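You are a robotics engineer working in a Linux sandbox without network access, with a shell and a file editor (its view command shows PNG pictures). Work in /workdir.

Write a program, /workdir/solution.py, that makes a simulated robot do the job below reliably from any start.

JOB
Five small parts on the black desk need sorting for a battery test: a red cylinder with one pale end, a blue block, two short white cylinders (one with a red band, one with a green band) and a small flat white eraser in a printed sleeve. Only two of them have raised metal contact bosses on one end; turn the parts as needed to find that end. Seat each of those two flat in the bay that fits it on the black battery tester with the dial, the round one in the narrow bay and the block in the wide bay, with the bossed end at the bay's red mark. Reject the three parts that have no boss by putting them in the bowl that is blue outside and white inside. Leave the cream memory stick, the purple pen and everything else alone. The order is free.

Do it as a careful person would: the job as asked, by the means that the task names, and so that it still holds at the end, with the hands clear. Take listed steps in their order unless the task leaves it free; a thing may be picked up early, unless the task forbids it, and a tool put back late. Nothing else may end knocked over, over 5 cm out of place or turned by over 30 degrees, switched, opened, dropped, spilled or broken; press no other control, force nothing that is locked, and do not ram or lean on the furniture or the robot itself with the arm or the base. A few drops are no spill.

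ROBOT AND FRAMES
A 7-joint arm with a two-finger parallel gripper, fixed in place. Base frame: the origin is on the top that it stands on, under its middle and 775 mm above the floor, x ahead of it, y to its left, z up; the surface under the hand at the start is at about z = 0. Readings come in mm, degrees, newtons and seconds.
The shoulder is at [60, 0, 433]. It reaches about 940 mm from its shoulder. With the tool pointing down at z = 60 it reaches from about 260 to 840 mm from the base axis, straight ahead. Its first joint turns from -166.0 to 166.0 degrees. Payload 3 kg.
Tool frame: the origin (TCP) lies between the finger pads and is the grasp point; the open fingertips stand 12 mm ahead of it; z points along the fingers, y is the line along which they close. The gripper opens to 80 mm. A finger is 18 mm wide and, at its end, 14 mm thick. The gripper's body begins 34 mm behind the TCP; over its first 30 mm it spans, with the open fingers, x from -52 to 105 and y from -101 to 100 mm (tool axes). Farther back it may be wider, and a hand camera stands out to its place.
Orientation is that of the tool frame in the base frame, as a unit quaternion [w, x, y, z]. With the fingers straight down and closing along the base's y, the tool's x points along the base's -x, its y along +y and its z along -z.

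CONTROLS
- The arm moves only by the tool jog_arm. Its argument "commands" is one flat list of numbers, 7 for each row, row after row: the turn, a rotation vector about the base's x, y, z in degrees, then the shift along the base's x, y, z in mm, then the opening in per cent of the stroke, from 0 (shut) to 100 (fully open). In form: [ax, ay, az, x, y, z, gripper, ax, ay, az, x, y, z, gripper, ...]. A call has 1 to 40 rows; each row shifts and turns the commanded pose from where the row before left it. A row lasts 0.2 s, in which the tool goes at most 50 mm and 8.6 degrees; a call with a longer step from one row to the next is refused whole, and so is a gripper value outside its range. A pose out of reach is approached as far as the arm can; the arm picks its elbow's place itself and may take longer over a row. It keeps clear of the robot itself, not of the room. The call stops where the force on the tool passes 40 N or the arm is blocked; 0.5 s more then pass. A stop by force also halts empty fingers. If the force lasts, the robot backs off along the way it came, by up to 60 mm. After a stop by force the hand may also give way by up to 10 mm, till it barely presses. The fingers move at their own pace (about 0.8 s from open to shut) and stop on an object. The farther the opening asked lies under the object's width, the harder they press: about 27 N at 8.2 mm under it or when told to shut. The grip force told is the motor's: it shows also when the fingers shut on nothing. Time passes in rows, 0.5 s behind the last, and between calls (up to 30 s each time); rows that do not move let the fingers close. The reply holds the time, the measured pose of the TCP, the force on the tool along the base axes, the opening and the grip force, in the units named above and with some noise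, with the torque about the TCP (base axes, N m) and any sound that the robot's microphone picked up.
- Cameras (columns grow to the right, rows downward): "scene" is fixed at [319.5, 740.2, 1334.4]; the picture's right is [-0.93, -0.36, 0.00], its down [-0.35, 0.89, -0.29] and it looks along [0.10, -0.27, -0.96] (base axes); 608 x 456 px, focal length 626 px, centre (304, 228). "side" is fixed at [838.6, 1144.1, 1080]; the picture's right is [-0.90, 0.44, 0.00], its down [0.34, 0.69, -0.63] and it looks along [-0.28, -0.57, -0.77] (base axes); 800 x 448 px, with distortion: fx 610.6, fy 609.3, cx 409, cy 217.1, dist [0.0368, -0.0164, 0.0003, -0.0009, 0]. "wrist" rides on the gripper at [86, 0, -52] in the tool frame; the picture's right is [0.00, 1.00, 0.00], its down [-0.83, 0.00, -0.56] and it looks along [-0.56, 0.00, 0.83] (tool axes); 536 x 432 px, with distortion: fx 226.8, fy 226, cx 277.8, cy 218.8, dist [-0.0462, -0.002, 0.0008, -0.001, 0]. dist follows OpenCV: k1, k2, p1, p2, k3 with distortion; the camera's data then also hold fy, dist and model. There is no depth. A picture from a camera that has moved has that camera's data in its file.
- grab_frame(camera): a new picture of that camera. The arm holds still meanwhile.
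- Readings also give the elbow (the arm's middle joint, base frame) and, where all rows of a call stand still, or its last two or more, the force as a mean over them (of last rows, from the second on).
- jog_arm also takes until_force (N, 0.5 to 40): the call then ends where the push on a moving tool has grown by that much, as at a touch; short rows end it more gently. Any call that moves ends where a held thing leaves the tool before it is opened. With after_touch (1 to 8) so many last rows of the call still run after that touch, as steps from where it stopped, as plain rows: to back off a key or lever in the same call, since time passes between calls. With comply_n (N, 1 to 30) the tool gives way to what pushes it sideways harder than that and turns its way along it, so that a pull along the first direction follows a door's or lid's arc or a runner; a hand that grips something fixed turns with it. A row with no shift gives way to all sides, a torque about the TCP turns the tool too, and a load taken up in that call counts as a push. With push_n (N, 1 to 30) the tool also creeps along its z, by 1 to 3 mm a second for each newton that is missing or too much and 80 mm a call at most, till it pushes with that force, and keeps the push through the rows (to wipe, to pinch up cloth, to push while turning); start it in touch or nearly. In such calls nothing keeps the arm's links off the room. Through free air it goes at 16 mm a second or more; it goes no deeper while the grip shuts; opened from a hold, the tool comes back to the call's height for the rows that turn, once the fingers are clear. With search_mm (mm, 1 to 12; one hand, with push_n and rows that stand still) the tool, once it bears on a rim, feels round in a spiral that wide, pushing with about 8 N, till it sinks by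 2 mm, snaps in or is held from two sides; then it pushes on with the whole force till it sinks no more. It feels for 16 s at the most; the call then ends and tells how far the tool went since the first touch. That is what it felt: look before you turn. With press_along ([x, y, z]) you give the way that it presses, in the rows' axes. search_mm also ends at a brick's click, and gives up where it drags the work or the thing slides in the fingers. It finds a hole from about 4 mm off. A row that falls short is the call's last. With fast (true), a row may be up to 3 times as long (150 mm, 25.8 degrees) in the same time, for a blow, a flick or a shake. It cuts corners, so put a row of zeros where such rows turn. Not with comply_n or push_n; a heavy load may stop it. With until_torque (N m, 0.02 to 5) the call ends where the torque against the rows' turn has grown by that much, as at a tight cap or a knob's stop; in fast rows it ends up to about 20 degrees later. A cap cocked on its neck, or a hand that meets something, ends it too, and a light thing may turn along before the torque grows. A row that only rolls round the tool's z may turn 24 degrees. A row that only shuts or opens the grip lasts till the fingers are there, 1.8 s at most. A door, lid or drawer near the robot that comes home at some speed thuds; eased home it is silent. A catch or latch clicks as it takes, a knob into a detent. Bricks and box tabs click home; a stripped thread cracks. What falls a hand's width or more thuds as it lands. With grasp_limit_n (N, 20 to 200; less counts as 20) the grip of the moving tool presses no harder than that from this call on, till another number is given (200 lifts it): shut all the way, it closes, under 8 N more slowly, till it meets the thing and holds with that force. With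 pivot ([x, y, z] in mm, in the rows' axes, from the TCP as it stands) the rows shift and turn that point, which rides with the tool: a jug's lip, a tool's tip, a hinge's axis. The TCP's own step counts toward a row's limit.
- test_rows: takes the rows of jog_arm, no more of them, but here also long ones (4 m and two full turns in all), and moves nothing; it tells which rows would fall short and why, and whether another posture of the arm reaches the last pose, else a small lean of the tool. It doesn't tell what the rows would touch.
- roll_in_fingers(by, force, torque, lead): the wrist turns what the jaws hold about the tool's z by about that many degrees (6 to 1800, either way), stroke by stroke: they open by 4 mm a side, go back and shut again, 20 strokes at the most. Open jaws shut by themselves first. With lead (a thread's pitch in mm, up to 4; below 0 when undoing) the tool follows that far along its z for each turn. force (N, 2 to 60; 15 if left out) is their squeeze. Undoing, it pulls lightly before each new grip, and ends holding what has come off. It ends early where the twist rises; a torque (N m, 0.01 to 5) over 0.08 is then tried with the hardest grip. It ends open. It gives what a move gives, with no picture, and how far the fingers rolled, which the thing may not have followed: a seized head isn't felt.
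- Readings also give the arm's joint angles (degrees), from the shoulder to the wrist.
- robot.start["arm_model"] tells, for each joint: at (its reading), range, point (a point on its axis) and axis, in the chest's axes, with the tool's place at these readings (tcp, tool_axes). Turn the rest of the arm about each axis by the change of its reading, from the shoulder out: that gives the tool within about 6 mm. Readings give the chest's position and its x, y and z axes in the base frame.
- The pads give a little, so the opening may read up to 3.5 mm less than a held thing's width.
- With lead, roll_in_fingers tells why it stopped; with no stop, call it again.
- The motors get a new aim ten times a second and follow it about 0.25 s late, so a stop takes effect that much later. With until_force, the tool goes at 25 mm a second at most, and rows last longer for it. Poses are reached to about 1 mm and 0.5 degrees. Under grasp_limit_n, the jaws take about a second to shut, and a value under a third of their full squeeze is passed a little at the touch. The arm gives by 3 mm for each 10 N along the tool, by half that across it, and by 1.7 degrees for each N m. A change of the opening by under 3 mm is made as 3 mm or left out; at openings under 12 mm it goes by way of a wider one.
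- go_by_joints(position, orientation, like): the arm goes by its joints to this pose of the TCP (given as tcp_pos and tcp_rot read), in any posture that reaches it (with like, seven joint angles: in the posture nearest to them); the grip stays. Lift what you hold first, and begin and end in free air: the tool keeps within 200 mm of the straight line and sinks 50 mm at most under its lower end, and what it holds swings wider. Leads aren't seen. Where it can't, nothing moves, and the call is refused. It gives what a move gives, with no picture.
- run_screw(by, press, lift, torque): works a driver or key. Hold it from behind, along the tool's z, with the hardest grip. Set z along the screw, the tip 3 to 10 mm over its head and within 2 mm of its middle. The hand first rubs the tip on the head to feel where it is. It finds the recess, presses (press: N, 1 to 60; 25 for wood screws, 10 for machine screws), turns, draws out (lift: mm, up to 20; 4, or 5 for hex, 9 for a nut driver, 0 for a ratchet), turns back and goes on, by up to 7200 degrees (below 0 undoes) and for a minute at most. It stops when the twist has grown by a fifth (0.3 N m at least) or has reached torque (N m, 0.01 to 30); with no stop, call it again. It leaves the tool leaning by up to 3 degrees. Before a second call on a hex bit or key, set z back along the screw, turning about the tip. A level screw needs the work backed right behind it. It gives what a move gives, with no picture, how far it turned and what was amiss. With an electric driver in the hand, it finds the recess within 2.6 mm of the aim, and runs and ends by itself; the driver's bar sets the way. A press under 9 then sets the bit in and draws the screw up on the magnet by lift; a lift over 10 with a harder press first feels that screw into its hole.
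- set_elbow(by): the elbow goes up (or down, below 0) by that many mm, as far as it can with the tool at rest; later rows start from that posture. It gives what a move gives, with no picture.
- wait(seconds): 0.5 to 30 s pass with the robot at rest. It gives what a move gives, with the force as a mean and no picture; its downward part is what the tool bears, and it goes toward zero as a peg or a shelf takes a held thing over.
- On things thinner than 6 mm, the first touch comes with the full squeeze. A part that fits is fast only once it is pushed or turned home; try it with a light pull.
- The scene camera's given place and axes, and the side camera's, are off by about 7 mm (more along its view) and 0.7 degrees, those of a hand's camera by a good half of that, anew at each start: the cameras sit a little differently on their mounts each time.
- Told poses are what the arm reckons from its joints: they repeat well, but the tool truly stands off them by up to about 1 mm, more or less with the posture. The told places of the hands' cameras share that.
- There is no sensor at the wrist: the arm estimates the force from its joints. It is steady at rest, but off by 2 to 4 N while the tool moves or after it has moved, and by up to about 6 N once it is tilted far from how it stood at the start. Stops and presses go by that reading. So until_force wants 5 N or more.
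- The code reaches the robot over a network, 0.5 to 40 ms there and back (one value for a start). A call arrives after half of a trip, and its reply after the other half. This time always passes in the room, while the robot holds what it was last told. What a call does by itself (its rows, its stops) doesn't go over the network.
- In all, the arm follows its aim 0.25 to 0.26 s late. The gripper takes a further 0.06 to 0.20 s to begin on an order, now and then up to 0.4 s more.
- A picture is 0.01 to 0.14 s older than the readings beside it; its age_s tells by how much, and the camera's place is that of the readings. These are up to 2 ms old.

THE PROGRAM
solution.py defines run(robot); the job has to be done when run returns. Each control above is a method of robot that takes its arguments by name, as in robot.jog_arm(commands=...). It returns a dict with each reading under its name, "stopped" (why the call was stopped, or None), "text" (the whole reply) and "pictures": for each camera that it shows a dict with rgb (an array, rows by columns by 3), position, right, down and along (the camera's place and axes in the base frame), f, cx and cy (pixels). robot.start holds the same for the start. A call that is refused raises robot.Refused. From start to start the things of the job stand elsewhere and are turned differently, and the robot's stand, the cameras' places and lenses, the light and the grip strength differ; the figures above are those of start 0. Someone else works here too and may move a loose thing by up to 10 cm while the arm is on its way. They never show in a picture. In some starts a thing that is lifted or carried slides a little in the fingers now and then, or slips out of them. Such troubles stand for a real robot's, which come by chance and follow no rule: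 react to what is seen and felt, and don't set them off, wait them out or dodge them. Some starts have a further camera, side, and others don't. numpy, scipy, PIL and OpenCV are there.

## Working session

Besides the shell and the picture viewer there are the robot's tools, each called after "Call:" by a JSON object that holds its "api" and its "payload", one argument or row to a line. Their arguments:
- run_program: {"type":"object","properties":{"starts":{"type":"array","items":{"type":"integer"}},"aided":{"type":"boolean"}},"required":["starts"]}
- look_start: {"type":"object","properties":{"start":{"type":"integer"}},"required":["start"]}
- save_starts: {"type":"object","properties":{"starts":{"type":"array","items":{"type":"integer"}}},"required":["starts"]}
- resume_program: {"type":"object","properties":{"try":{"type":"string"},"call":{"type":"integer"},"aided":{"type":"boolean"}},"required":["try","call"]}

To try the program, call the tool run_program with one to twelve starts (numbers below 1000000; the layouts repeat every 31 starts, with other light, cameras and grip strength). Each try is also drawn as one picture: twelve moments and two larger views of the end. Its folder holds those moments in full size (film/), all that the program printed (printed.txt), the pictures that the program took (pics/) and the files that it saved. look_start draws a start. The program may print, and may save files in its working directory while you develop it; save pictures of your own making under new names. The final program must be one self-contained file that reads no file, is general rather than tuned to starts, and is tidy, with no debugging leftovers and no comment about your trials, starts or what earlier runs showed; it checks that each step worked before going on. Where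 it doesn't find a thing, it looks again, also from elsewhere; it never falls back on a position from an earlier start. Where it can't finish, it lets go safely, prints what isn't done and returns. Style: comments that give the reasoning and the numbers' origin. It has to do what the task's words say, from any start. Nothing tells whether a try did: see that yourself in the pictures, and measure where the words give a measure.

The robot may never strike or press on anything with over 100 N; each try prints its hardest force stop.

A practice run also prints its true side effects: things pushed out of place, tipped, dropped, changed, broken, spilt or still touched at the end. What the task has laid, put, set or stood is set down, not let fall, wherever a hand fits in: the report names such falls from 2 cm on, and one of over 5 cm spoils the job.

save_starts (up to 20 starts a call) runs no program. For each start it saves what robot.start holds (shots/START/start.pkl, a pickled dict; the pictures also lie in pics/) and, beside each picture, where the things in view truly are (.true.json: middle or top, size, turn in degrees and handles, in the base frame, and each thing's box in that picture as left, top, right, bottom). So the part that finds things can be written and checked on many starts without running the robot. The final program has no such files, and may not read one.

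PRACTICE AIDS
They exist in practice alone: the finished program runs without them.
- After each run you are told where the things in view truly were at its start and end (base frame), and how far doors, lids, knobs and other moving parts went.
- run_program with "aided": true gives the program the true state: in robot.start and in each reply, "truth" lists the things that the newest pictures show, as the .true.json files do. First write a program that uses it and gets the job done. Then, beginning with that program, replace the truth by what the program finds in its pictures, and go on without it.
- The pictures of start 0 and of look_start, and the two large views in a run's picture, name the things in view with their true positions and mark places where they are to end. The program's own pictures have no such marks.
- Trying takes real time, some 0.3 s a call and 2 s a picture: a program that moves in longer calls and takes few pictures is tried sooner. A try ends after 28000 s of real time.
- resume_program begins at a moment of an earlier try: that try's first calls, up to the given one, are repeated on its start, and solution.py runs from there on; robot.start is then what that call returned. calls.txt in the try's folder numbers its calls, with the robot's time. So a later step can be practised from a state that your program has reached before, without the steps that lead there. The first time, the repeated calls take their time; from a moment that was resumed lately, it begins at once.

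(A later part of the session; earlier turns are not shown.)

```bash
cd /workdir/src; cat 10_* 20_* 30_* 35_*
```

```text
from collections import namedtuple
from copy import copy
from itertools import chain as one_after_another

import cv2
import numpy as np
from numpy.linalg import inv, norm
from scipy.optimize import least_squares
from scipy.spatial.transform import Rotation


# ======================================================================================
# Geometry. Lengths are mm, angles degrees; a pose is a 4 x 4 matrix in the base frame.
# ======================================================================================

def sin(angle):
    return np.sin(np.radians(angle))


def cos(angle):
    return np.cos(np.radians(angle))


def shift(x=0.0, y=0.0, z=0.0):
    """A translation; arrays give a stack of them, here and in `turn`."""
    x, y, z = np.broadcast_arrays(x, y, z)
    T = np.tile(np.eye(4), x.shape + (1, 1))
    T[..., :3, 3] = np.stack([x, y, z], -1)
    return T


def turn(axis, angle):
    angle = np.radians(angle)
    i, j = {'x': (1, 2), 'y': (2, 0), 'z': (0, 1)}[axis]
    T = np.tile(np.eye(4), np.shape(angle) + (1, 1))
    T[..., i, i] = T[..., j, j] = np.cos(angle)
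    T[..., j, i], T[..., i, j] = np.sin(angle), -np.sin(angle)
    return T


def level(x, y, yaw, z=0.0):
    return shift(x, y, z) @ turn('z', yaw)


def hand_down(yaw, pitch=0.0, roll=0.0):
    """The tool with the fingers down and the camera on the side `yaw`. A positive pitch
    leans the wrist away from the camera, a positive roll leans it to the tool's +y."""
    return turn('z', yaw) @ turn('x', 180) @ turn('y', pitch) @ turn('x', roll)


def apply(T, points):
    points = np.asarray(points, float)
    return points @ np.swapaxes(T[..., :3, :3], -1, -2) + (T[..., None, :3, 3] if points.ndim > 1 else T[..., :3, 3])


def heading(T):
    return np.degrees(np.arctan2(T[..., 1, 0], T[..., 0, 0]))


def unit(v):
    return v / np.maximum(norm(v, axis=-1, keepdims=True), 1e-9)


def wrap(angle, period=360):
    return (angle + period / 2) % period - period / 2
# ======================================================================================
# The arm: kinematics, and its body as spheres.
# ======================================================================================

# Link table (a, d, twist) of this 7-joint arm and the map from the joint readings to its
# angles. They agree with robot.start["arm_model"] and give the told TCP within 0.3 mm.
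LINKS = [(0, 0, 0), (0, 0, -90), (0, 316, 90), (82.5, 0, 90), (-82.5, 384, -90), (0, 0, 90), (88, 0, 90)]
LINK_POSES = [shift(a) @ turn('x', twist) @ shift(z=d) for a, d, twist in LINKS]
JOINT_SIGN = np.array([1, 1, 1, -1, 1, -1, 1])
JOINT_ZERO = np.array([0, 0, 0, 0, 0, 180, 45])
JOINT_LOW = np.array([-164, -99, -164, 6, -164, -33, -209.0])
JOINT_HIGH = np.array([164, 99, 164, 174, 164, 179, 119.0])
SHOULDER = shift(60, 0, 433)
TOOL = level(0, 0, 135, 207)
FINGERTIP = 12.0        # the fingertips stand this far ahead of the TCP


def link_frames(q):
    """For postures q (n x 7): the poses of the seven links and of the tool (n x 8 x 4 x 4)."""
    turns = turn('z', np.atleast_2d(q) * JOINT_SIGN + JOINT_ZERO)
    frames, T = [], SHOULDER
    for i, link in enumerate(LINK_POSES):
        T = T @ link @ turns[:, i]
        frames.append(T)
    return np.stack(frames + [T @ TOOL], 1)


def tool_pose(q):
    return link_frames(q)[0, -1]


def solve_postures(targets, seeds, rounds=40):
    """Damped least squares from each seed to its tool pose: (postures, which arrived).
    Like the robot's own control it takes the least joint motion, so from a seed nearby it
    also foretells where a straight jog leaves the elbow."""
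    q = np.array(seeds, float)
    targets = np.broadcast_to(targets, (len(q), 4, 4))
    busy = np.arange(len(q))
    for _ in range(rounds):
        F = link_frames(q[busy])
        tool, goal = F[:, 7], targets[busy]
        twist = Rotation.from_matrix(goal[:, :3, :3] @ tool[:, :3, :3].transpose(0, 2, 1)).as_rotvec()
        error = np.c_[(goal[:, :3, 3] - tool[:, :3, 3]) / 300, twist]    # 300 mm count as a radian
        size = norm(error, axis=1)
        far = size > 3e-4
        busy, F, error, size = busy[far], F[far], error[far], size[far]
        if not len(busy):
            break
        axes = F[:, :7, :3, 2] * JOINT_SIGN[:, None]
        J = np.concatenate([np.cross(axes, F[:, 7:, :3, 3] - F[:, :7, :3, 3]) / 300, axes], 2)
        damping = (1e-5 + 0.05 * size ** 2)[:, None, None] * np.eye(6)
        step = J @ np.linalg.solve(J.transpose(0, 2, 1) @ J + damping, error[..., None])
        q[busy] = np.clip(q[busy] + np.degrees(step[..., 0]), JOINT_LOW, JOINT_HIGH)
    arrived = np.ones(len(q), bool)
    arrived[busy] = False
    return q, arrived


def chain(link, start, end, count, radius, end_radius=None):
    radii = np.linspace(radius, end_radius or radius, count)
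    return [(link, *p, r) for p, r in zip(np.linspace(start, end, count), radii)]


# Spheres (link, x, y, z, radius) fitted to the robot's outline in the cameras' pictures.
ARM_SPHERES = (
    chain(0, (0, 0, -190), (0, -20, -90), 3, 60) + chain(0, (0, -30, -30), (0, -75, 0), 2, 60)
    + chain(1, (0, 0, 30), (0, 0, 75), 2, 60) + chain(1, (0, -60, 45), (0, -190, 0), 4, 60)
    + chain(2, (0, 0, -110), (50, 30, -40), 3, 60) + chain(2, (82, 20, 0), (82, 58, 0), 2, 59)
    + chain(3, (0, 0, 20), (0, 0, 58), 2, 59) + chain(3, (-40, 40, 35), (-82, 110, 0), 3, 60)
    + chain(4, (0, 0, -255), (0, 15, -205), 2, 58) + chain(4, (0, 45, -175), (0, 75, -125), 3, 52, 42)
    + chain(4, (0, 82, -100), (0, 85, -45), 3, 42, 45) + chain(4, (0, 55, 0), (0, 85, 0), 2, 52)
    + chain(5, (0, 0, -25), (0, 0, 15), 2, 50) + chain(5, (45, 12, 0), (45, 12, 0), 1, 50)
    + chain(5, (88, -35, 0), (88, 42, 0), 4, 50) + chain(6, (0, 0, 78), (0, 0, 78), 1, 52)
    + chain(6, (30, 45, 82), (48, 58, 82), 2, 26) + chain(6, (45, 30, 82), (58, 48, 82), 2, 26))
# The gripper's body and lower edges, the box on its back, the camera with its bracket.
HAND_SPHERES = (
    chain(7, (0, -76, -75), (0, 76, -75), 7, 28) + chain(7, (0, 55, -105), (0, 92, -95), 3, 13)
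    + chain(7, (-8, -90, -44), (-8, 90, -44), 16, 11) + chain(7, (8, -90, -44), (8, 90, -44), 16, 11)
    + chain(7, (-40, -5, -60), (-40, 5, -60), 2, 17) + chain(7, (-37, 0, -78), (-37, 0, -78), 1, 23)
    + chain(7, (35, 0, -100), (70, 0, -75), 3, 13) + chain(7, (91, -6, -65), (91, 6, -65), 2, 19))
# One finger; its y counts from the pad's face.
FINGER_SPHERES = (
    chain(7, (-4, 5, 7), (4, 5, 7), 2, 5) + chain(7, (-4, 9, 7), (4, 9, 7), 2, 5)
    + chain(7, (0, 7, -2), (0, 16, -28), 4, 9.5, 12))
SPHERES = np.array(ARM_SPHERES + HAND_SPHERES + 2 * FINGER_SPHERES)
SPHERE_LINK = SPHERES[:, 0].astype(int)
SPHERE_SIDE = np.repeat([0, 1, -1], [len(ARM_SPHERES + HAND_SPHERES)] + 2 * [len(FINGER_SPHERES)])
# The tool's place is known better than the elbow's, so a gap at the hand or at a finger
# counts for more than the same gap at the arm.
SPHERE_WEIGHT = np.where(SPHERE_SIDE != 0, 4.0, np.where(SPHERE_LINK == 7, 2.0, 1.0))


def sphere_offsets(opening):
    """Each sphere's place on its link; an array of openings gives a stack of them."""
    offsets = np.tile(SPHERES[:, 1:4], np.shape(opening) + (1, 1))
    finger = SPHERE_SIDE != 0
    offsets[..., finger, 1] = (SPHERES[finger, 2] + np.asarray(opening)[..., None] / 2) * SPHERE_SIDE[finger]
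    return offsets


def sphere_centres(frames, opening):
    offsets = sphere_offsets(opening)
    centres = np.empty((len(frames), len(SPHERES), 3))
    for link in range(8):
        centres[:, SPHERE_LINK == link] = apply(frames[:, link], offsets[..., SPHERE_LINK == link, :])
    return centres


def solid(T, x, y, z, grow=0.0, hollow=False):
    """An upright box over the ranges x, y, z of the level frame T. `grow` rounds it out
    sideways (a point grows into a cylinder); `hollow` leaves only that outer wall."""
    centre = apply(T, (np.mean(x), np.mean(y), np.mean(z)))
    return (*centre, T[0, 0], T[1, 0], np.ptp(x) / 2, np.ptp(y) / 2, np.ptp(z) / 2, grow, hollow)


def distances(points, solids):
    """Signed distance of every point (... x 3) to every solid (... x m)."""
    cx, cy, cz, cos, sin, hx, hy, hz, grow, hollow = np.asarray(solids, np.float32).T
    x, y, z = (points[..., i, None].astype(np.float32) for i in range(3))
    x, y = x - cx, y - cy
    u, v = np.abs(x * cos + y * sin) - hx, np.abs(y * cos - x * sin) - hy
    across = np.hypot(np.maximum(u, 0), np.maximum(v, 0)) + np.minimum(np.maximum(u, v), 0) - grow
    across = np.where(hollow > 0, np.abs(across + 3) - 3, across)
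    height = np.abs(z - cz) - hz
    return np.hypot(np.maximum(across, 0), np.maximum(height, 0)) + np.minimum(np.maximum(across, height), 0)


def cast(origins, rays, solids):
    """How far each ray (... x 3) runs till it enters each solid (... x m); inf for a miss."""
    cx, cy, cz, cos, sin, hx, hy, hz, grow, _ = np.asarray(solids, np.float32).T
    x, y, z = (np.asarray(origins, np.float32)[..., i, None] - c for i, c in enumerate((cx, cy, cz)))
    a, b, c = (rays[..., i, None].astype(np.float32) for i in range(3))
    # The box is cut by the circle round it, which makes a grown point a cylinder.
    flat = a * a + b * b + 1e-9
    middle = -(x * a + y * b) / flat
    square = middle ** 2 - (x * x + y * y - (np.hypot(hx, hy) + grow) ** 2) / flat
    half = np.sqrt(np.maximum(square, 0))
    enter, leave = middle - half, middle + half
    for start, rate, size in ((x * cos + y * sin, a * cos + b * sin, hx + grow),
                              (y * cos - x * sin, b * cos - a * sin, hy + grow), (z, c, hz)):
        rate = 1 / np.where(np.abs(rate) < 1e-6, 1e-6, rate)
        middle, half = -start * rate, size * np.abs(rate)
        enter, leave = np.maximum(enter, middle - half), np.minimum(leave, middle + half)
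    return np.where((enter < leave) & (enter > 0), enter, np.inf)


# The robot's own stand, measured in the pictures: plate, foot, the arm's base, camera post.
# The robot refuses to come within 5 mm of its plate, so the plate is given 3 mm more.
BASE = np.eye(4)
STAND = [solid(BASE, (-200, 150), (-125, 213), (70, 103), 3), solid(BASE, (0, 0), (0, 0), (0, 70), 105),
         solid(BASE, (-20, 68), (-15, 15), (100, 240), 84), solid(BASE, (-165, -165), (180, 180), (100, 1300), 35)]
# ======================================================================================
# Planning: postures and joint paths that keep clear of a list of solids.
# ======================================================================================

MOVING = np.flatnonzero(SPHERE_LINK >= 2)       # the first two links never leave the stand
NEAR_BASE = np.flatnonzero(SPHERE_LINK <= 1)
NEAR_HAND = np.flatnonzero(SPHERE_LINK >= 4)
HAND = np.flatnonzero(SPHERE_LINK == 7)
WRIST = np.array(chain(7, (0, 0, -129), (0, 0, -249), 5, 50))
# About how far a degree of each joint carries the parts beyond it, in mm.
JOINT_REACH = np.array([9, 9, 6, 7, 4, 4, 2.0])
PLENTY = 40.0       # larger gaps than this all count alike
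LEAST_GAP = 2.0     # the room is known to about this much


class Space:
    """The room as the arm meets it. The fingers and the load may come right up to the
    `supports`; `load` is (points in the tool frame, radius) of a held part; `shunned` are
    postures that the robot refused or did not get to."""

    def __init__(self, solids, opening=0.0, load=None, supports=(), shunned=()):
        self.solids = np.array([*solids, *supports], np.float32)
        self.support = np.arange(len(self.solids)) >= len(solids)
        self.opening, self.load, self.shunned = opening, load, shunned

    def least_gap(self, centres, radius, weight, finger, tools):
        if self.load is not None:
            count = len(self.load[0])
            centres = np.concatenate([centres, apply(tools, self.load[0])], 1)
            radius, weight = np.r_[radius, [self.load[1]] * count], np.r_[weight, [4.0] * count]
            finger = np.r_[finger, [True] * count]
        gaps = np.full(centres.shape[:2], PLENTY)
        top = self.solids[:, 2] + self.solids[:, 7]
        for low, high in ((-np.inf, 25), (25, 125), (125, np.inf)):     # low things meet few spheres
            band = (top > low) & (top <= high)
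            if band.any():
                i, k = np.nonzero(centres[..., 2] - radius - PLENTY / weight < top[band].max())
                far = distances(centres[i, k], self.solids[band])
                far[finger[k, None] & self.support[band]] = np.inf
                gaps[i, k] = np.minimum(gaps[i, k], (far.min(1) - radius[k]) * weight[k])
        return gaps.min(1)

    def clearance(self, q, opening=None):
        """The smallest weighted gap of each posture, to the room and to the arm itself."""
        q = np.atleast_2d(q)
        frames = link_frames(q)
        centres, radius = sphere_centres(frames, self.opening if opening is None else opening), SPHERES[:, 4]
        least = self.least_gap(centres[:, MOVING], radius[MOVING], SPHERE_WEIGHT[MOVING],
                               SPHERE_SIDE[MOVING] != 0, frames[:, 7])
        a, b = centres[:, NEAR_HAND], centres[:, NEAR_BASE]
        square = (a * a).sum(2)[:, :, None] + (b * b).sum(2)[:, None] - 2 * a @ b.transpose(0, 2, 1)
        own = np.sqrt(np.maximum(square, 0)) - radius[NEAR_HAND, None] - radius[NEAR_BASE]
        return np.min([least, own.min((1, 2)), *(travel(q, other) / 2 - 20 for other in self.shunned)], 0)

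    def hand_clearance(self, tools, opening=None):
        """The same for what is rigid with the hand, at tool poses: a cheap first sieve."""
        offsets = sphere_offsets(self.opening if opening is None else opening)[..., HAND, :]
        centres = np.concatenate([apply(tools, offsets), apply(tools, WRIST[:, 1:4])], 1)
        return self.least_gap(centres, np.r_[SPHERES[HAND, 4], WRIST[:, 4]], np.r_[SPHERE_WEIGHT[HAND], [1.0] * 5],
                              np.r_[SPHERE_SIDE[HAND] != 0, [False] * 5], tools)

    def slip_risk(self, places):
        """How bad it would be to lose the load at these places: it should not fall far, nor
        land on top of something, nor beside the desk."""
        foot = places * [1, 1, 0]
        on_top = distances(foot + [0, 0, 33], self.solids).min(1) < 14
        beside = distances(foot - [0, 0, 50], self.solids).min(1) > -40
        return np.maximum(places[:, 2] - 60, 0) / 30 + 2 * on_top + 6 * beside


def travel(a, b):
    return norm((np.asarray(a) - b) * JOINT_REACH, axis=-1)


def between(a, b, spacing=14.0):
    return np.linspace(a, b, int(travel(a, b) / spacing) + 2)


def connect(space, start, goal, margin, rng, tries):
    """Two random trees grown towards each other (RRT-Connect); a list of postures or None."""
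    def grow(tree, target, longest):
        nodes, parents = tree
        near = int(np.argmin(travel(np.array(nodes), target)))
        way = between(nodes[near], target)[1:]
        free = 0
        while free < min(len(way), longest):
            ok = space.clearance(way[free:free + 12]) >= margin
            free += len(ok) if ok.all() else int(np.argmin(ok))
< truncated lines 305-384 >
... JOINT_REACH
            piece = [path[i], np.clip(middle, JOINT_LOW + 2, JOINT_HIGH - 2), path[j]]
        new = [cost(a, b) for a, b in zip(piece, piece[1:])]
        if sum(new) < sum(costs[i:j]):
            path[i:j + 1], costs[i:j] = piece, new
    return path


Choice = namedtuple('Choice', 'score gap merit posture poses opening x')


def worth(gap):
    """What a weighted gap is worth: no more beyond 25, under 10 each step counts threefold,
    and near the least gap allowed it outweighs every other merit."""
    return np.minimum(gap, 25) + 2 * np.minimum(gap - 10, 0) + 10 * np.minimum(gap - LEAST_GAP - 1, 0)


def choose_posture(space, family, bounds, q_now, rng, samples=1500, hurry=1.0):
    """The best way to do something that leaves some freedom, as a Choice, or None.

    `family(x)` turns rows of free parameters within `bounds` into (poses, opening, merit): for
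    each row the tool poses that the hand passes by straight jogs, the fingers' opening, and how
    well that row suits the purpose. To the merit come the clearance, the distance from the
    joints' ends and a little for a short way. Random rows are bred for a few generations,
    first for the hand alone, which is cheap, then for the whole arm."""
    low, high = np.array(bounds, float).T

    def mutate(x, spread):
        return np.clip(x + rng.normal(size=x.shape) * (high - low) * spread * rng.random((len(x), 1)), low, high)

    def rate_hand(x):
        poses, opening, merit = family(x)
        return merit + worth(np.minimum(*(space.hand_clearance(poses[:, k], opening) for k in (0, -1))))

    def rate_arm(x, seeds):
        first, ok = solve_postures(family(x)[0][:, 0], seeds)
        x, first = x[ok], first[ok]
        if not len(x):
            return x, first, np.zeros(0), np.zeros(0)
        poses, opening, merit = family(x)
        q, gap, slack = first, np.full(len(x), np.inf), np.full(len(x), np.inf)
        for k in range(poses.shape[1]):
            q, ok = solve_postures(poses[:, k], q, 8)
            gap = np.minimum(gap, np.where(ok, space.clearance(q, opening), -99))
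            slack = np.minimum(slack, np.minimum(q - JOINT_LOW, JOINT_HIGH - q).min(1))
        # With joint 6 near 0 the wrist is stretched, and a small jog swings joints 5 and 7 far.
        score = (merit + worth(gap) + 2 * np.minimum(slack - 6, 0) - 0.3 * np.maximum(8 - np.abs(first[:, 5]), 0)
                 - hurry * travel(first, q_now) / 120)
        return x, first, score, gap

    x = rng.uniform(low, high, (samples, len(low)))
    score = rate_hand(x)
    x, score = x[np.argsort(-score)[:150]], np.sort(score)[::-1][:150]
    for spread in (0.15, 0.1, 0.1, 0.05):       # each row improves on its own, so they stay varied
        trial = mutate(x, spread)
        new = rate_hand(trial)
        x[new > score], score = trial[new > score], np.maximum(new, score)
    x = np.repeat(x, 6, 0)
    seeds = rng.uniform(JOINT_LOW, JOINT_HIGH, (len(x), 7))
    seeds[::6] = q_now
    pool = rate_arm(x, seeds)
    if not len(pool[0]):
        return None
    for keep, spread in ((80, 0.12), (60, 0.1), (40, 0.08), (30, 0.06), (20, 0.04), (20, 0.03), (10, 0.02), (10, 0.01)):
        pool = [a[np.argsort(-pool[2])[:keep]] for a in pool]
        x, seeds = (np.repeat(a, 240 // keep, 0) for a in pool[:2])
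        young = rate_arm(mutate(x, spread), seeds + rng.normal(size=seeds.shape) * 150 * spread)
        pool = [np.concatenate(pair) for pair in zip(pool, young)]
    x, q, score, gap = (a[np.argmax(pool[2])] for a in pool)
    poses, opening, merit = family(x[None])
    return Choice(score, gap, merit[0], q, poses[0], float(np.ravel(opening)[0]), x)
# ======================================================================================
# The parts, the tester and the bowl, and the ways to hold a part and to put it down.
# ======================================================================================

class Part:
    """One of the five parts. Its pose has x along its length, towards the bosses if any."""

    def __init__(self, name, shapes, is_round, sure, bay=None):
        self.name, self.round, self.bay = name, is_round, bay
        self.shapes = shapes    # how it looks lying flat, and on its edge if it can land so
        self.shape = shapes[0]
        self.sure = sure        # the score of a close match that proves it
        self.pose = None        # where it was last known to be
        self.leads = []         # matches in the pictures so far that may be this part
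        self.floor = 0.0        # the height that the fingertips have to stay above beside it
        self.clutter = []       # points on the things round it, which the fingers should miss
        self.snags = []         # the same, where the fingers came down on something unseen
        self.unseen = 0         # how often in a row it did not show from the pose before the grasp
        self.missed = 0         # how many searches of the whole desk did not find it
        self.handled = self.done = False

    @property
    def size(self):
        return self.shape.size

    @property
    def ends(self):
        return np.array([(-0.5, 0, 0), (0.5, 0, 0)]) * self.size

    def expect(self, pose, score=2.0):
        """Add a lead that comes from no picture, but from where the part should be."""
        self.pose = pose
        self.leads.append(Match(self.shape, pose, score, 0.0, True, 1.0, 1.0))

    def outline(self, T):
        """Spheres that stand for the part at pose T: (centres, radius)."""
        radius = self.size.min() / 2
        reach = self.size / 2 - radius
        spots = np.array([(x, y, z) for x in (-1, -0.5, 0, 0.5, 1) for y, z in ((-1, -1), (1, 1))]) * reach
        return apply(T, spots), radius + (0 if self.round else 1.5)

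    def solid(self, T=None):
        length, width, height = self.size / 2
        T = self.pose if T is None else T
        return solid(level(*T[:2, 3], heading(T), T[2, 3]), (-length, length), (-width, width), (-height, height))


# The tester's frame: origin under its middle, x to the right, y towards the dial. The red
# marks are at the bays' -y ends. All measures are from close pictures of it.
NARROW_BAY, WIDE_BAY = level(-40, -26, -90, 39), level(32, -26, -90, 39)     # floors; x points at the mark
TESTER_TOP, BAY_WALL = 34.0, 42.0
BOWL_RADIUS, BOWL_HEIGHT, BOWL_FLOOR = 75.0, 68.0, 7.5
CORD = 4.0          # the white cord's thickness
TIP_GAP = 1.3       # the tool stands up to 1 mm off its told pose, so the fingertips stop this short


def tester_solids(T):
    """The case, the dial and button, and the two bays up to their contact tabs."""
    return [solid(T, (-75, 75), (-85, 85), (0, TESTER_TOP + 1)), solid(T, (-68, 60), (32, 82), (0, 43)),
            solid(T @ NARROW_BAY, (-30, 30), (-12, 12), (-7, 7)), solid(T @ WIDE_BAY, (-30, 30), (-19, 19), (-7, 7))]


def bowl_solid(centre, margin=0.0, hollow=False):
    return solid(shift(*centre), (0, 0), (0, 0), (0, BOWL_HEIGHT + margin), BOWL_RADIUS + margin, hollow)


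def tip_height(tools, opening):
    """The height of the fingers' lowest corner; a finger ends 18 mm wide and 14 mm thick."""
    up = tools[..., 2, :]
    return up[..., 3] + FINGERTIP * up[..., 2] - 9 * np.abs(up[..., 0]) - (opening / 2 + 14) * np.abs(up[..., 1])


def span(part, skew):
    """How wide the part is between the pads when they are turned by `skew` from its sides."""
    length, width, _ = part.size
    s, c = np.abs(sin(skew)), np.abs(cos(skew))
    return np.minimum((24 * s + width) / np.maximum(c, 1e-3), length * s + width * c)


def approach(part, grasp):
    """The grasp with the poses before it, the first with the fingertips 32 mm higher, which
    is above anything that lies flat. Backing off along the fingers also works under an
    overhang; on the tester the way is straight up, because of the bays' contact tabs."""
    back = 32 / np.maximum(-grasp[:, 2, 2], 0.6)
    return np.stack([shift(z=32 * share) @ grasp if part.floor else grasp @ shift(z=-back * share)
                     for share in (1, 0.5, 0)], 1)


def clutter_merit(part, grasp, opening):
    """A cost for fingers that come within 2.5 mm of clutter, on their way down or as they close.
    It is small where a finger merely comes to rest on the cord, which is thinner than any part."""
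    points = np.array(part.clutter + part.snags)
    if not len(points):
        return 0.0
    x, y, z = np.moveaxis(apply(inv(grasp), points), -1, 0)
    beside, outside = np.maximum(np.abs(x) - 9, z - FINGERTIP), np.abs(y) - opening[:, None] / 2
    to_finger = np.maximum(beside, outside - 14 - (FINGERTIP - z) / 4)       # it thickens upward
    gap = np.where(points[:, 2] <= CORD, np.maximum(beside, outside), to_finger)
    return -8 * np.maximum(2.5 - gap.min(1), 0) - 4 * np.clip(2.5 - to_finger.min(1), 0, 3)


def any_grasp(part):
    """(family, bounds) of the ways to lift a part whose turn does not matter: by its sides,
    by its ends, or in between, where it either swings into line or is held by its corners."""
    length = part.size[0]

    def family(x):
        yaw, pitch, roll, offset, spare = x.T
        skew = np.abs(wrap(yaw, 180))
        along = offset * (length / 2 - 7) * np.clip(1 - skew / 50, 0, 1)
        across = offset * 3 * np.clip(skew / 20 - 3, 0, 1)
        opening = np.minimum(span(part, skew) + 2 * spare, 80)
        tool = hand_down(yaw, pitch, roll) @ shift(z=-FINGERTIP)
        contact = 8 * sin(pitch)        # a leaning pad meets the part with its lower corner
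        grasp = part.pose @ shift(along + contact * cos(yaw), across + contact * sin(yaw)) @ tool
        grasp = shift(z=part.floor + TIP_GAP - tip_height(grasp, opening)) @ grasp
        awkward = np.minimum(0.004 * skew ** 2, 2 + 0.03 * (90 - skew) ** 2)
        # A roll lifts one pad, and both should reach to 3 mm above the desk to hold a part of 7.
        higher_pad = TIP_GAP + (opening + 14 - spare) * np.abs(grasp[:, 2, 1])
        cost = (np.minimum(awkward, 25 if part.round else 12) + 0.003 * pitch ** 2 + 0.05 * roll ** 2
                + 4 * np.maximum(higher_pad - 3, 0) ** 2 + 0.03 * along ** 2 + 0.4 * across ** 2 + 0.8 * (7 - spare) ** 2)
        return approach(part, grasp), opening, clutter_merit(part, grasp, opening) - cost

    return family, [(-180, 180), (-40, 55), (-6, 6), (-1, 1), (3.5, 7)]


def side_hold(part, flip, pitch, along, depth):
    """The tool in the part's frame when the pads lie on its sides and reach `depth` under its top."""
    rise = part.size[2] / 2 - depth + 9 * np.abs(sin(pitch))
    return shift(along + 5 * sin(pitch) * cos(flip), 0, rise) @ hand_down(flip, pitch) @ shift(z=-FINGERTIP)


def hold_merit(part, pitch, along, depth):
    """A cylinder needs the pads past its axis; the block is safe with 8 mm of its height. At
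    a negative pitch the camera sees the held part end on, and can't tell whether it slid."""
    short = np.maximum(11 - depth, 0) * 2 if part.round else np.maximum(8 - depth, 0)
    return -0.003 * pitch ** 2 - 0.02 * np.maximum(5 - pitch, 0) ** 2 - 0.02 * along ** 2 - 0.6 * short ** 2


def side_grasp(part, hold, along, skew, roll):
    """(poses, opening, merit) for getting that hold where the part lies. The hand may come
    skew to it, as the closing pads swing it into line while both their edges meet its sides."""
    length, width, _ = part.size
    roll = roll * part.round
    opening = span(part, skew) + 11
    grasp = part.pose @ shift(along) @ turn('z', skew) @ turn('x', roll) @ shift(-along) @ hold
    too_low = np.maximum(part.floor + TIP_GAP - tip_height(grasp, opening), 0)
    overhang = np.maximum(11 + width / 2 * np.abs(sin(skew)) - (length / 2 - np.abs(along)) * cos(skew), 0)
    merit = -0.004 * skew ** 2 - 0.03 * roll ** 2 - 30 * too_low - overhang * np.minimum(np.abs(skew) / 5, 4)
    return approach(part, shift(z=too_low) @ grasp), opening, merit + clutter_merit(part, grasp, opening)


def toppling(part):
    """(family, bounds) for laying the block flat from its edge. It is taken by its ends and
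    turned 60 degrees about a lower edge, well past the 33 from which it tips by itself. The
    poses are three for taking it and three for letting go."""
    length, width, height = part.size

    def family(x):
        side, pitch = np.sign(x[:, 0]), x[:, 1]
        grasp = part.pose @ shift(z=4) @ hand_down(90 * side, pitch)
        edge = part.pose @ shift(0, -side * width / 2, -height / 2)
        turned = edge @ turn('x', 60 * side) @ inv(edge) @ grasp
        opening = np.full(len(x), length + 12)
        turned = shift(z=np.maximum(part.floor + TIP_GAP - tip_height(turned, opening), 0)) @ turned
        poses = np.concatenate([approach(part, grasp), approach(part, turned)], 1)
        return poses, opening, clutter_merit(part, grasp, opening) + clutter_merit(part, turned, opening)

    return family, [(-1, 1), (-25, -5)]


SKEW_AND_LEAN = [(-50, 50), (-12, 12)]


def seat_bounds(part):
    return [(-30, 30) if part.round else (-12, 12), (-12, 12), (-20, 20), (-20, 20)]


def seating(part, bay, hold, roll, tail, dx=0.0, dy=0.0):
    """(poses, opening, merit) for letting go of the part in its bay. Where the hand has no
    room, the part is let go with one lower edge in place and the other a few mm up. It comes
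    from (dx, dy) aside to just above the contact tabs, as the robot's stand may overhang."""
    length, width, height = part.size / 2
    roll, tail = np.broadcast_arrays(roll, tail)
    edge = shift(np.sign(tail) * length, 0 if part.round else -np.sign(roll) * width, 0)
    if part.round:
        rest = edge @ turn('y', tail) @ inv(edge) @ shift(z=height) @ turn('x', roll)
    else:
        rest = edge @ turn('y', tail) @ turn('x', roll) @ inv(edge) @ shift(z=height)
    rest[:, :2, 3] /= 2       # as it settles, its middle goes only part of the way back over that edge
    opening = np.full(roll.shape, part.size[1] + 6)
    tool = bay @ rest @ hold
    lift = np.maximum(BAY_WALL + TIP_GAP - tip_height(tool, opening), 0.5)
    fall = rest[:, 2, 3] - height + lift
    poses = np.stack([shift(dx, dy, lift + 22) @ tool, shift(z=lift + 9) @ tool, shift(z=lift) @ tool], 1)
    return poses, opening, -1.6 * fall - 0.25 * fall ** 2 - 0.012 * roll ** 2 - 0.01 * (dx ** 2 + dy ** 2)


def laying(bowl, opening):
    """(family, bounds) of the ways to let go in the bowl. The gripper's body is wider than the
    bowl, so the fingertips get down to 46 mm under the rim at best, 15 mm over the floor."""
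    def family(x):
        yaw, pitch, roll, dx, dy, up = x.T
        tool = shift(*bowl) @ shift(dx, dy, BOWL_HEIGHT - 43 + up) @ hand_down(yaw, pitch, roll) @ shift(z=-FINGERTIP)
        merit = -2 * up - 0.01 * (dx ** 2 + dy ** 2) - 0.003 * pitch ** 2
        return np.stack([shift(z=rise) @ tool for rise in (60, 30, 0)], 1), np.full(len(x), opening), merit

    return family, [(-180, 180), (-40, 40), (-15, 15), (-25, 25), (-25, 25), (0, 25)]
```

```bash
cd /workdir/src; sed -n 84,175p 30_*; cat 40_* 45_*
```

```text
        way = between(nodes[near], target)[1:]
        free = 0
        while free < min(len(way), longest):
            ok = space.clearance(way[free:free + 12]) >= margin
            free += len(ok) if ok.all() else int(np.argmin(ok))
            if not ok.all():
                break
        if free:
            nodes.append(way[free - 1])
            parents.append(near)
        return free > 0, free == len(way)

    def branch(tree):
        path, i = [], len(tree[0]) - 1
        while i >= 0:
            path.append(tree[0][i])
            i = tree[1][i]
        return path

    trees = [([start], [-1]), ([goal], [-1])]
    for i in range(tries):
        this, other = trees[i % 2], trees[1 - i % 2]
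        # Samples round the trees' own nodes find the way out of a narrow place sooner.
        around = this[0][rng.integers(len(this[0]))]
        spread = rng.choice([60, 150, 400]) / JOINT_REACH
        sample = np.clip(around + rng.normal(size=7) * spread, JOINT_LOW + 2, JOINT_HIGH - 2)
        if grow(this, sample, 24)[0] and grow(other, this[0][-1], 1000)[1]:
            return branch(trees[0])[::-1] + branch(trees[1])[1:]
    return None


def way_out(space, start, rng):
    """From a tight place: the postures of a few short steps, each of which only widens the gap."""
    way = [start]
    while len(way) < 5 and space.clearance(way[-1])[0] < 8:
        step = np.zeros(7)
        for spread in (1.0, 0.5, 0.25):
            steps = unit(step + spread * unit(rng.normal(size=(150, 7))))
            trials = way[-1] + np.linspace(0, 45, 5)[:, None, None] * steps / JOINT_REACH
            trials = np.clip(trials, JOINT_LOW + 2, JOINT_HIGH - 2)
            gains = np.diff(space.clearance(trials.reshape(-1, 7)).reshape(5, -1), axis=0)
            score = gains.sum(0) + 5 * np.minimum(gains, 0).sum(0)
            step = steps[np.argmax(score)]
        if score.max() < 2:
            break
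        way.append(trials[-1, np.argmax(score)])
    return way


def plan_path(space, start, goal, rng):
    """A short joint path with room to spare, as a list of postures, or None."""
    ends = space.clearance([start, goal]).min()
    wanted = 30.0
    if space.clearance(goal)[0] < LEAST_GAP:
        return None

    def cost(a, b):
        way = between(a, b)
        gaps = space.clearance(way)
        price = 1 + 12 * np.maximum(1 - gaps / wanted, 0) ** 2 + np.maximum(7 - gaps, 0) ** 2
        if space.load is not None:
            price += space.slip_risk(link_frames(way)[:, 7, :3, 3])
        return np.inf if gaps.min() < margin else 25 + travel(a, b) * price.mean()

    if space.clearance(between(start, goal)).min() >= min(wanted, ends - 0.5) and travel(start, goal) < 300:
        return [start, goal]
    for share, tries in ((1.0, 1500), (0.6, 3000), (0.35, 5000)):
        margin = min(20 * share, ends - 1)
        path = [start, goal] if np.isfinite(cost(start, goal)) else connect(space, start, goal, margin, rng, tries)
        if path:
            break
    else:
        return None
    # Random improvement: drop a corner, move one, or bend a straight piece.
    costs = [cost(a, b) for a, b in zip(path, path[1:])]
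    for _ in range((150 + 40 * min(len(path), 12)) * (1 if space.load is None else 3)):
        i = rng.integers(len(path) - 1)
        j = min(i + rng.integers(1, 4), len(path) - 1)
        if j > i + 1 and rng.random() < 0.3:
            piece = [path[i], path[j]]
        else:
            middle = path[i + 1] + rng.random() * 0.5 * ((path[i] + path[j]) / 2 - path[i + 1])
            if j == i + 1:
                middle = path[i] + rng.uniform(0.1, 0.9) * (path[j] - path[i])
            middle = middle + rng.normal(size=7) * rng.choice([6, 20, 45]) / JOINT_REACH
            piece = [path[i], np.clip(middle, JOINT_LOW + 2, JOINT_HIGH - 2), path[j]]
        new = [cost(a, b) for a, b in zip(piece, piece[1:])]
        if sum(new) < sum(costs[i:j]):
            path[i:j + 1], costs[i:j] = piece, new
    return path


# ======================================================================================
# Pictures.
# ======================================================================================

def told_pose(data):
    """A camera's pose as the robot tells it: x to the right, y down and z along the view."""
    pose = shift(*data['position'])
    pose[:3, :3] = Rotation.from_matrix(np.array([data['right'], data['down'], data['along']], float).T).as_matrix()
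    return pose


class Picture:
    """One picture with its camera, and with the arm as it stood. The hand's camera is placed
    by its `mount` in the tool frame, which can be calibrated; a fixed one as it is told."""

    def __init__(self, data, arm, mount=None):
        self.rgb = np.asarray(data['rgb'], np.float32)[..., :3]
        self.tool = arm.pose
        self.pose = told_pose(data) if mount is None else self.tool @ mount
        self.focal = np.array([data['f'], data.get('fy', data['f'])], float)
        self.centre = np.array([data['cx'], data['cy']], float)
        self.dist = np.array(data.get('dist', [0] * 5), float)
        self.size = np.array(self.rgb.shape[1::-1])
        self.robot = self.robot_mask(arm.q, arm.width)
        self.hidden = self.robot

    @property
    def place(self):
        return self.pose[:3, 3]

    def project(self, points, pose=None):
        """Pixels (... x 2) of points; those behind or far beside the camera land far outside."""
        pose = self.pose if pose is None else pose
        p = (np.asarray(points, float) - pose[:3, 3]) @ pose[:3, :3]
        depth = np.maximum(p[..., 2], 1e-3)
        x, y = p[..., 0] / depth, p[..., 1] / depth
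        k1, k2, p1, p2, k3 = self.dist
        r2 = np.minimum(x * x + y * y, 3.0)
        gain = 1 + r2 * (k1 + r2 * (k2 + r2 * k3))
        x, y = np.clip(x, -9, 9), np.clip(y, -9, 9)
        return np.stack([x * gain + 2 * p1 * x * y + p2 * (r2 + 2 * x * x),
                         y * gain + 2 * p2 * x * y + p1 * (r2 + 2 * y * y)], -1) * self.focal + self.centre

    def rays(self, pixels):
        pixels = np.asarray(pixels, float)
        K = np.array([[self.focal[0], 0, self.centre[0]], [0, self.focal[1], self.centre[1]], [0, 0, 1]])
        flat = cv2.undistortPointsIter(pixels.reshape(-1, 1, 2), K, self.dist, None, None, (3, 20, 1e-7))[:, 0]
        return unit(np.c_[flat, np.ones(len(flat))] @ self.pose[:3, :3].T).reshape(pixels.shape[:-1] + (3,))

    def on_level(self, pixels, z):
        rays = self.rays(pixels)
        return self.place + rays * ((z - self.place[2]) / np.minimum(rays[..., 2:], -1e-3))

    def shows(self, points):
        pixels = self.project(points)
        u, v = np.moveaxis(np.clip(pixels, 0, self.size - 1).astype(int), -1, 0)
        return ((pixels > 6) & (pixels < self.size - 7)).all(-1) & ~self.hidden[v, u]

    def grain(self, points):
        """About how many mm a pixel covers at these points."""
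        return (points - self.place) @ self.pose[:3, 2] / self.focal[0]

    def hide(self, solids):
        """Mark the pixels that show the arm or one of these solids instead of the desk."""
        v, u = np.mgrid[1:self.size[1]:3, 1:self.size[0]:3]
        blocked = np.isfinite(cast(self.place, self.rays(np.dstack([u, v])), solids).min(-1))
        self.hidden = self.robot | (cv2.resize(blocked.astype(np.float32), tuple(map(int, self.size))) > 0.1)

    def robot_mask(self, posture, opening):
        """The pixels that the arm may cover, with a margin for the camera's own error."""
        centres = sphere_centres(link_frames(posture), opening + 3)[0]     # the fingers' corners stand out
        far = norm(centres - self.place, axis=1)
        on_hand = far.min() < 40
        mask = np.zeros(self.size[::-1], np.uint8)
        ring = np.linspace(0, 2 * np.pi, 16)[:, None]
        for centre, radius, distance, link in zip(centres, SPHERES[:, 4], far, SPHERE_LINK):
            way = (centre - self.place) / distance
            if distance < radius + 25 or way @ self.pose[:3, 2] < 0.35:
                continue
            radius += 3 if on_hand and link == 7 else 6 + 0.012 * distance
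            side = unit(np.cross(way, self.pose[:3, 0]))
            outline = self.project(centre + radius * (np.cos(ring) * side + np.sin(ring) * np.cross(way, side)))
            cv2.fillConvexPoly(mask, cv2.convexHull(np.round(outline).astype(np.int32)), 1)
        return mask > 0


def in_sight(places, points, solids):
    """Whether no solid lies between each place and each point; both broadcast as ... x 3."""
    way = points - places
    return cast(places, unit(way), solids).min(-1) > norm(way, axis=-1) - 6


def viewing(mount, opening, spots, solids, distance, side=(0, 0), slack=12, yaw=(-180, 180)):
    """(family, bounds) of hand poses whose camera shows the spots in the part of its picture
    above the fingers, from about that distance and from within about `slack` degrees of a
    `side`, which is (heading, angle off the vertical)."""
    target = spots.mean(0)
    wanted = (turn('z', side[0]) @ turn('y', side[1]))[:3, 2]

    def family(x):
        yaw, pitch, roll, u, v, far = x.T
        camera = hand_down(yaw, pitch, roll) @ mount
        way = (camera[:, :3, :3] @ unit(np.c_[u, v, np.ones(len(x))])[..., None])[..., 0]
        camera[:, :3, 3] = target - way * (far * distance)[:, None]
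        p = apply(inv(camera), spots)
        framed = (np.abs(p[..., 0]) < p[..., 2]) & (p[..., 1] > -0.85 * p[..., 2]) & (p[..., 1] < 0.28 * p[..., 2])
        seen = (framed & in_sight(camera[:, None, :3, 3], spots, solids)).mean(1)
        off = np.degrees(np.arccos(np.clip(-way @ wanted, -1, 1)))
        merit = 60 * (seen - 1) - 0.15 / slack * np.maximum(off - slack, 0) ** 2 - 30 * np.log(far) ** 2
        return (camera @ inv(mount))[:, None], np.full(len(x), opening), merit - 0.001 * (pitch ** 2 + 3 * roll ** 2)

    return family, [yaw, (-15, 55), (-30, 30), (-0.4, 0.4), (-0.55, 0.1), (0.75, 1.8)]


def triangulate(places, points):
    """Where the rays from several cameras' places through their own guesses of some points meet."""
    rays = unit(np.array(points) - np.array(places)[:, None])
    across = np.eye(3) - rays[..., :, None] * rays[..., None, :]
    return np.linalg.solve(across.sum(0), (across @ np.array(places)[:, None, :, None]).sum(0))[..., 0]
# ======================================================================================
# Moving the arm.
# ======================================================================================

class Trouble(Exception):
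    """A step did not work; the caller tries again or gives it up."""


class Arm:
    """The robot's controls, its latest readings, and what the fingers hold."""

    def __init__(self, robot):
        self.robot = robot
        self.rng = np.random.default_rng(1)
        self.note(robot.start)
        self.asked = self.width     # the opening last asked for, in mm
        self.load = None            # the outline of the held part in the tool frame
        self.shunned = []

    def note(self, reply, aim=None):
        self.q = np.array(reply['joint angles'], float)
        self.pose = shift(*reply['tcp_pos'])
        self.pose[:3, :3] = Rotation.from_quat(np.roll(reply['tcp_rot'], -1)).as_matrix()
        self.width = float(reply['width'])
        # Rows count from the commanded pose, which friction keeps the tool up to 1 mm short of.
        there = aim is not None and not reply['stopped'] and norm((aim - self.pose)[:3, 3]) < 2.5
        self.aim = aim if there else self.pose
        return reply

    def rows(self, target, step):
        """Rows that lead straight to the target, `step` mm or 4 degrees at a time."""
        twist = np.degrees(Rotation.from_matrix(target[:3, :3] @ self.aim[:3, :3].T).as_rotvec())
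        way = target[:3, 3] - self.aim[:3, 3]
        count = int(np.clip(np.ceil(max(norm(way) / step, norm(twist) / 4)), 1, 40))
        return [float(v) for v in (*twist / count, *way / count, self.asked / 0.8)] * count

    def can_jog(self, target):
        return 'fall short' not in self.robot.test_rows(commands=self.rows(target, 10))['text']

    def jog(self, target, step=10, feel=None):
        """Go straight to a pose nearby; with `feel`, stop at a touch of that many newtons. The
        joints' friction can feign a touch, so it counts only if a second push gets no further.
        Returns how many mm are missing."""
        options, missing = {'until_force': feel} if feel else {}, np.inf
        for _ in range(3):
            reply = self.note(self.robot.jog_arm(commands=self.rows(target, step), **options), target)
            before, missing = missing, norm(self.pose[:3, 3] - target[:3, 3])
            if not (feel and reply['stopped']) or min(missing, before - missing) < 1.5:
                break
        return missing

    def grip(self, opening):
        self.asked = float(np.clip(opening, 0, 80))
        self.note(self.robot.jog_arm(commands=[0, 0, 0, 0, 0, 0, self.asked / 0.8]), self.aim)

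    def check_load(self):
        """The fingers are told to shut, so they meet as soon as the part is gone."""
        if self.load is not None and self.width < 2.5:
            self.load = None
            raise Trouble('it slipped out of the fingers')

    def step_to(self, q):
        """Go straight to a posture nearby; one that can't be had is shunned from then on."""
        T = tool_pose(q)
        orientation = np.roll(Rotation.from_matrix(T[:3, :3]).as_quat(), 1)
        try:
            reply = self.robot.go_by_joints(position=T[:3, 3].tolist(), orientation=orientation.tolist(), like=q.tolist())
            failed = self.note(reply, T)['stopped']
        except self.robot.Refused:
            if travel(self.q, q) > 50:      # where the wrist passes straight, it takes only short steps
                return self.step_to((self.q + q) / 2) and self.step_to(q)
            failed = True
        self.check_load()
        if failed:
            self.shunned.append(q)
        return not failed

    def go(self, space, goal):
        """Go to a posture on a planned path, in pieces short enough for the robot to take
        each as a straight line of its joints. Returns whether it got there."""
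        for _ in range(3):
            out, back = way_out(space, self.q, self.rng), way_out(space, goal, self.rng)
            path = plan_path(space, out[-1], back[-1], self.rng)
            if path is None:
                break
            path = out[:-1] + path + back[::-1][1:]
            if all(self.step_to(q) for a, b in zip(path, path[1:]) for q in between(a, b, 330)[1:]):
                return True
            if travel(self.shunned[-1], goal) < 60:
                break
        return False

    def choose(self, space, family, bounds, samples, hurry=1.0):
        """The best Choice that leaves a gap. The search is random, so in a tight spot it is repeated."""
        choices = []
        for _ in range(4):
            choice = choose_posture(space, family, bounds, self.q, self.rng, samples, hurry)
            if choice and choice.gap > LEAST_GAP:
                choices.append(choice)
                if choice.gap > 14 and choice.merit > -25:
                    break
        return max(choices, key=lambda choice: choice.score, default=None)
```

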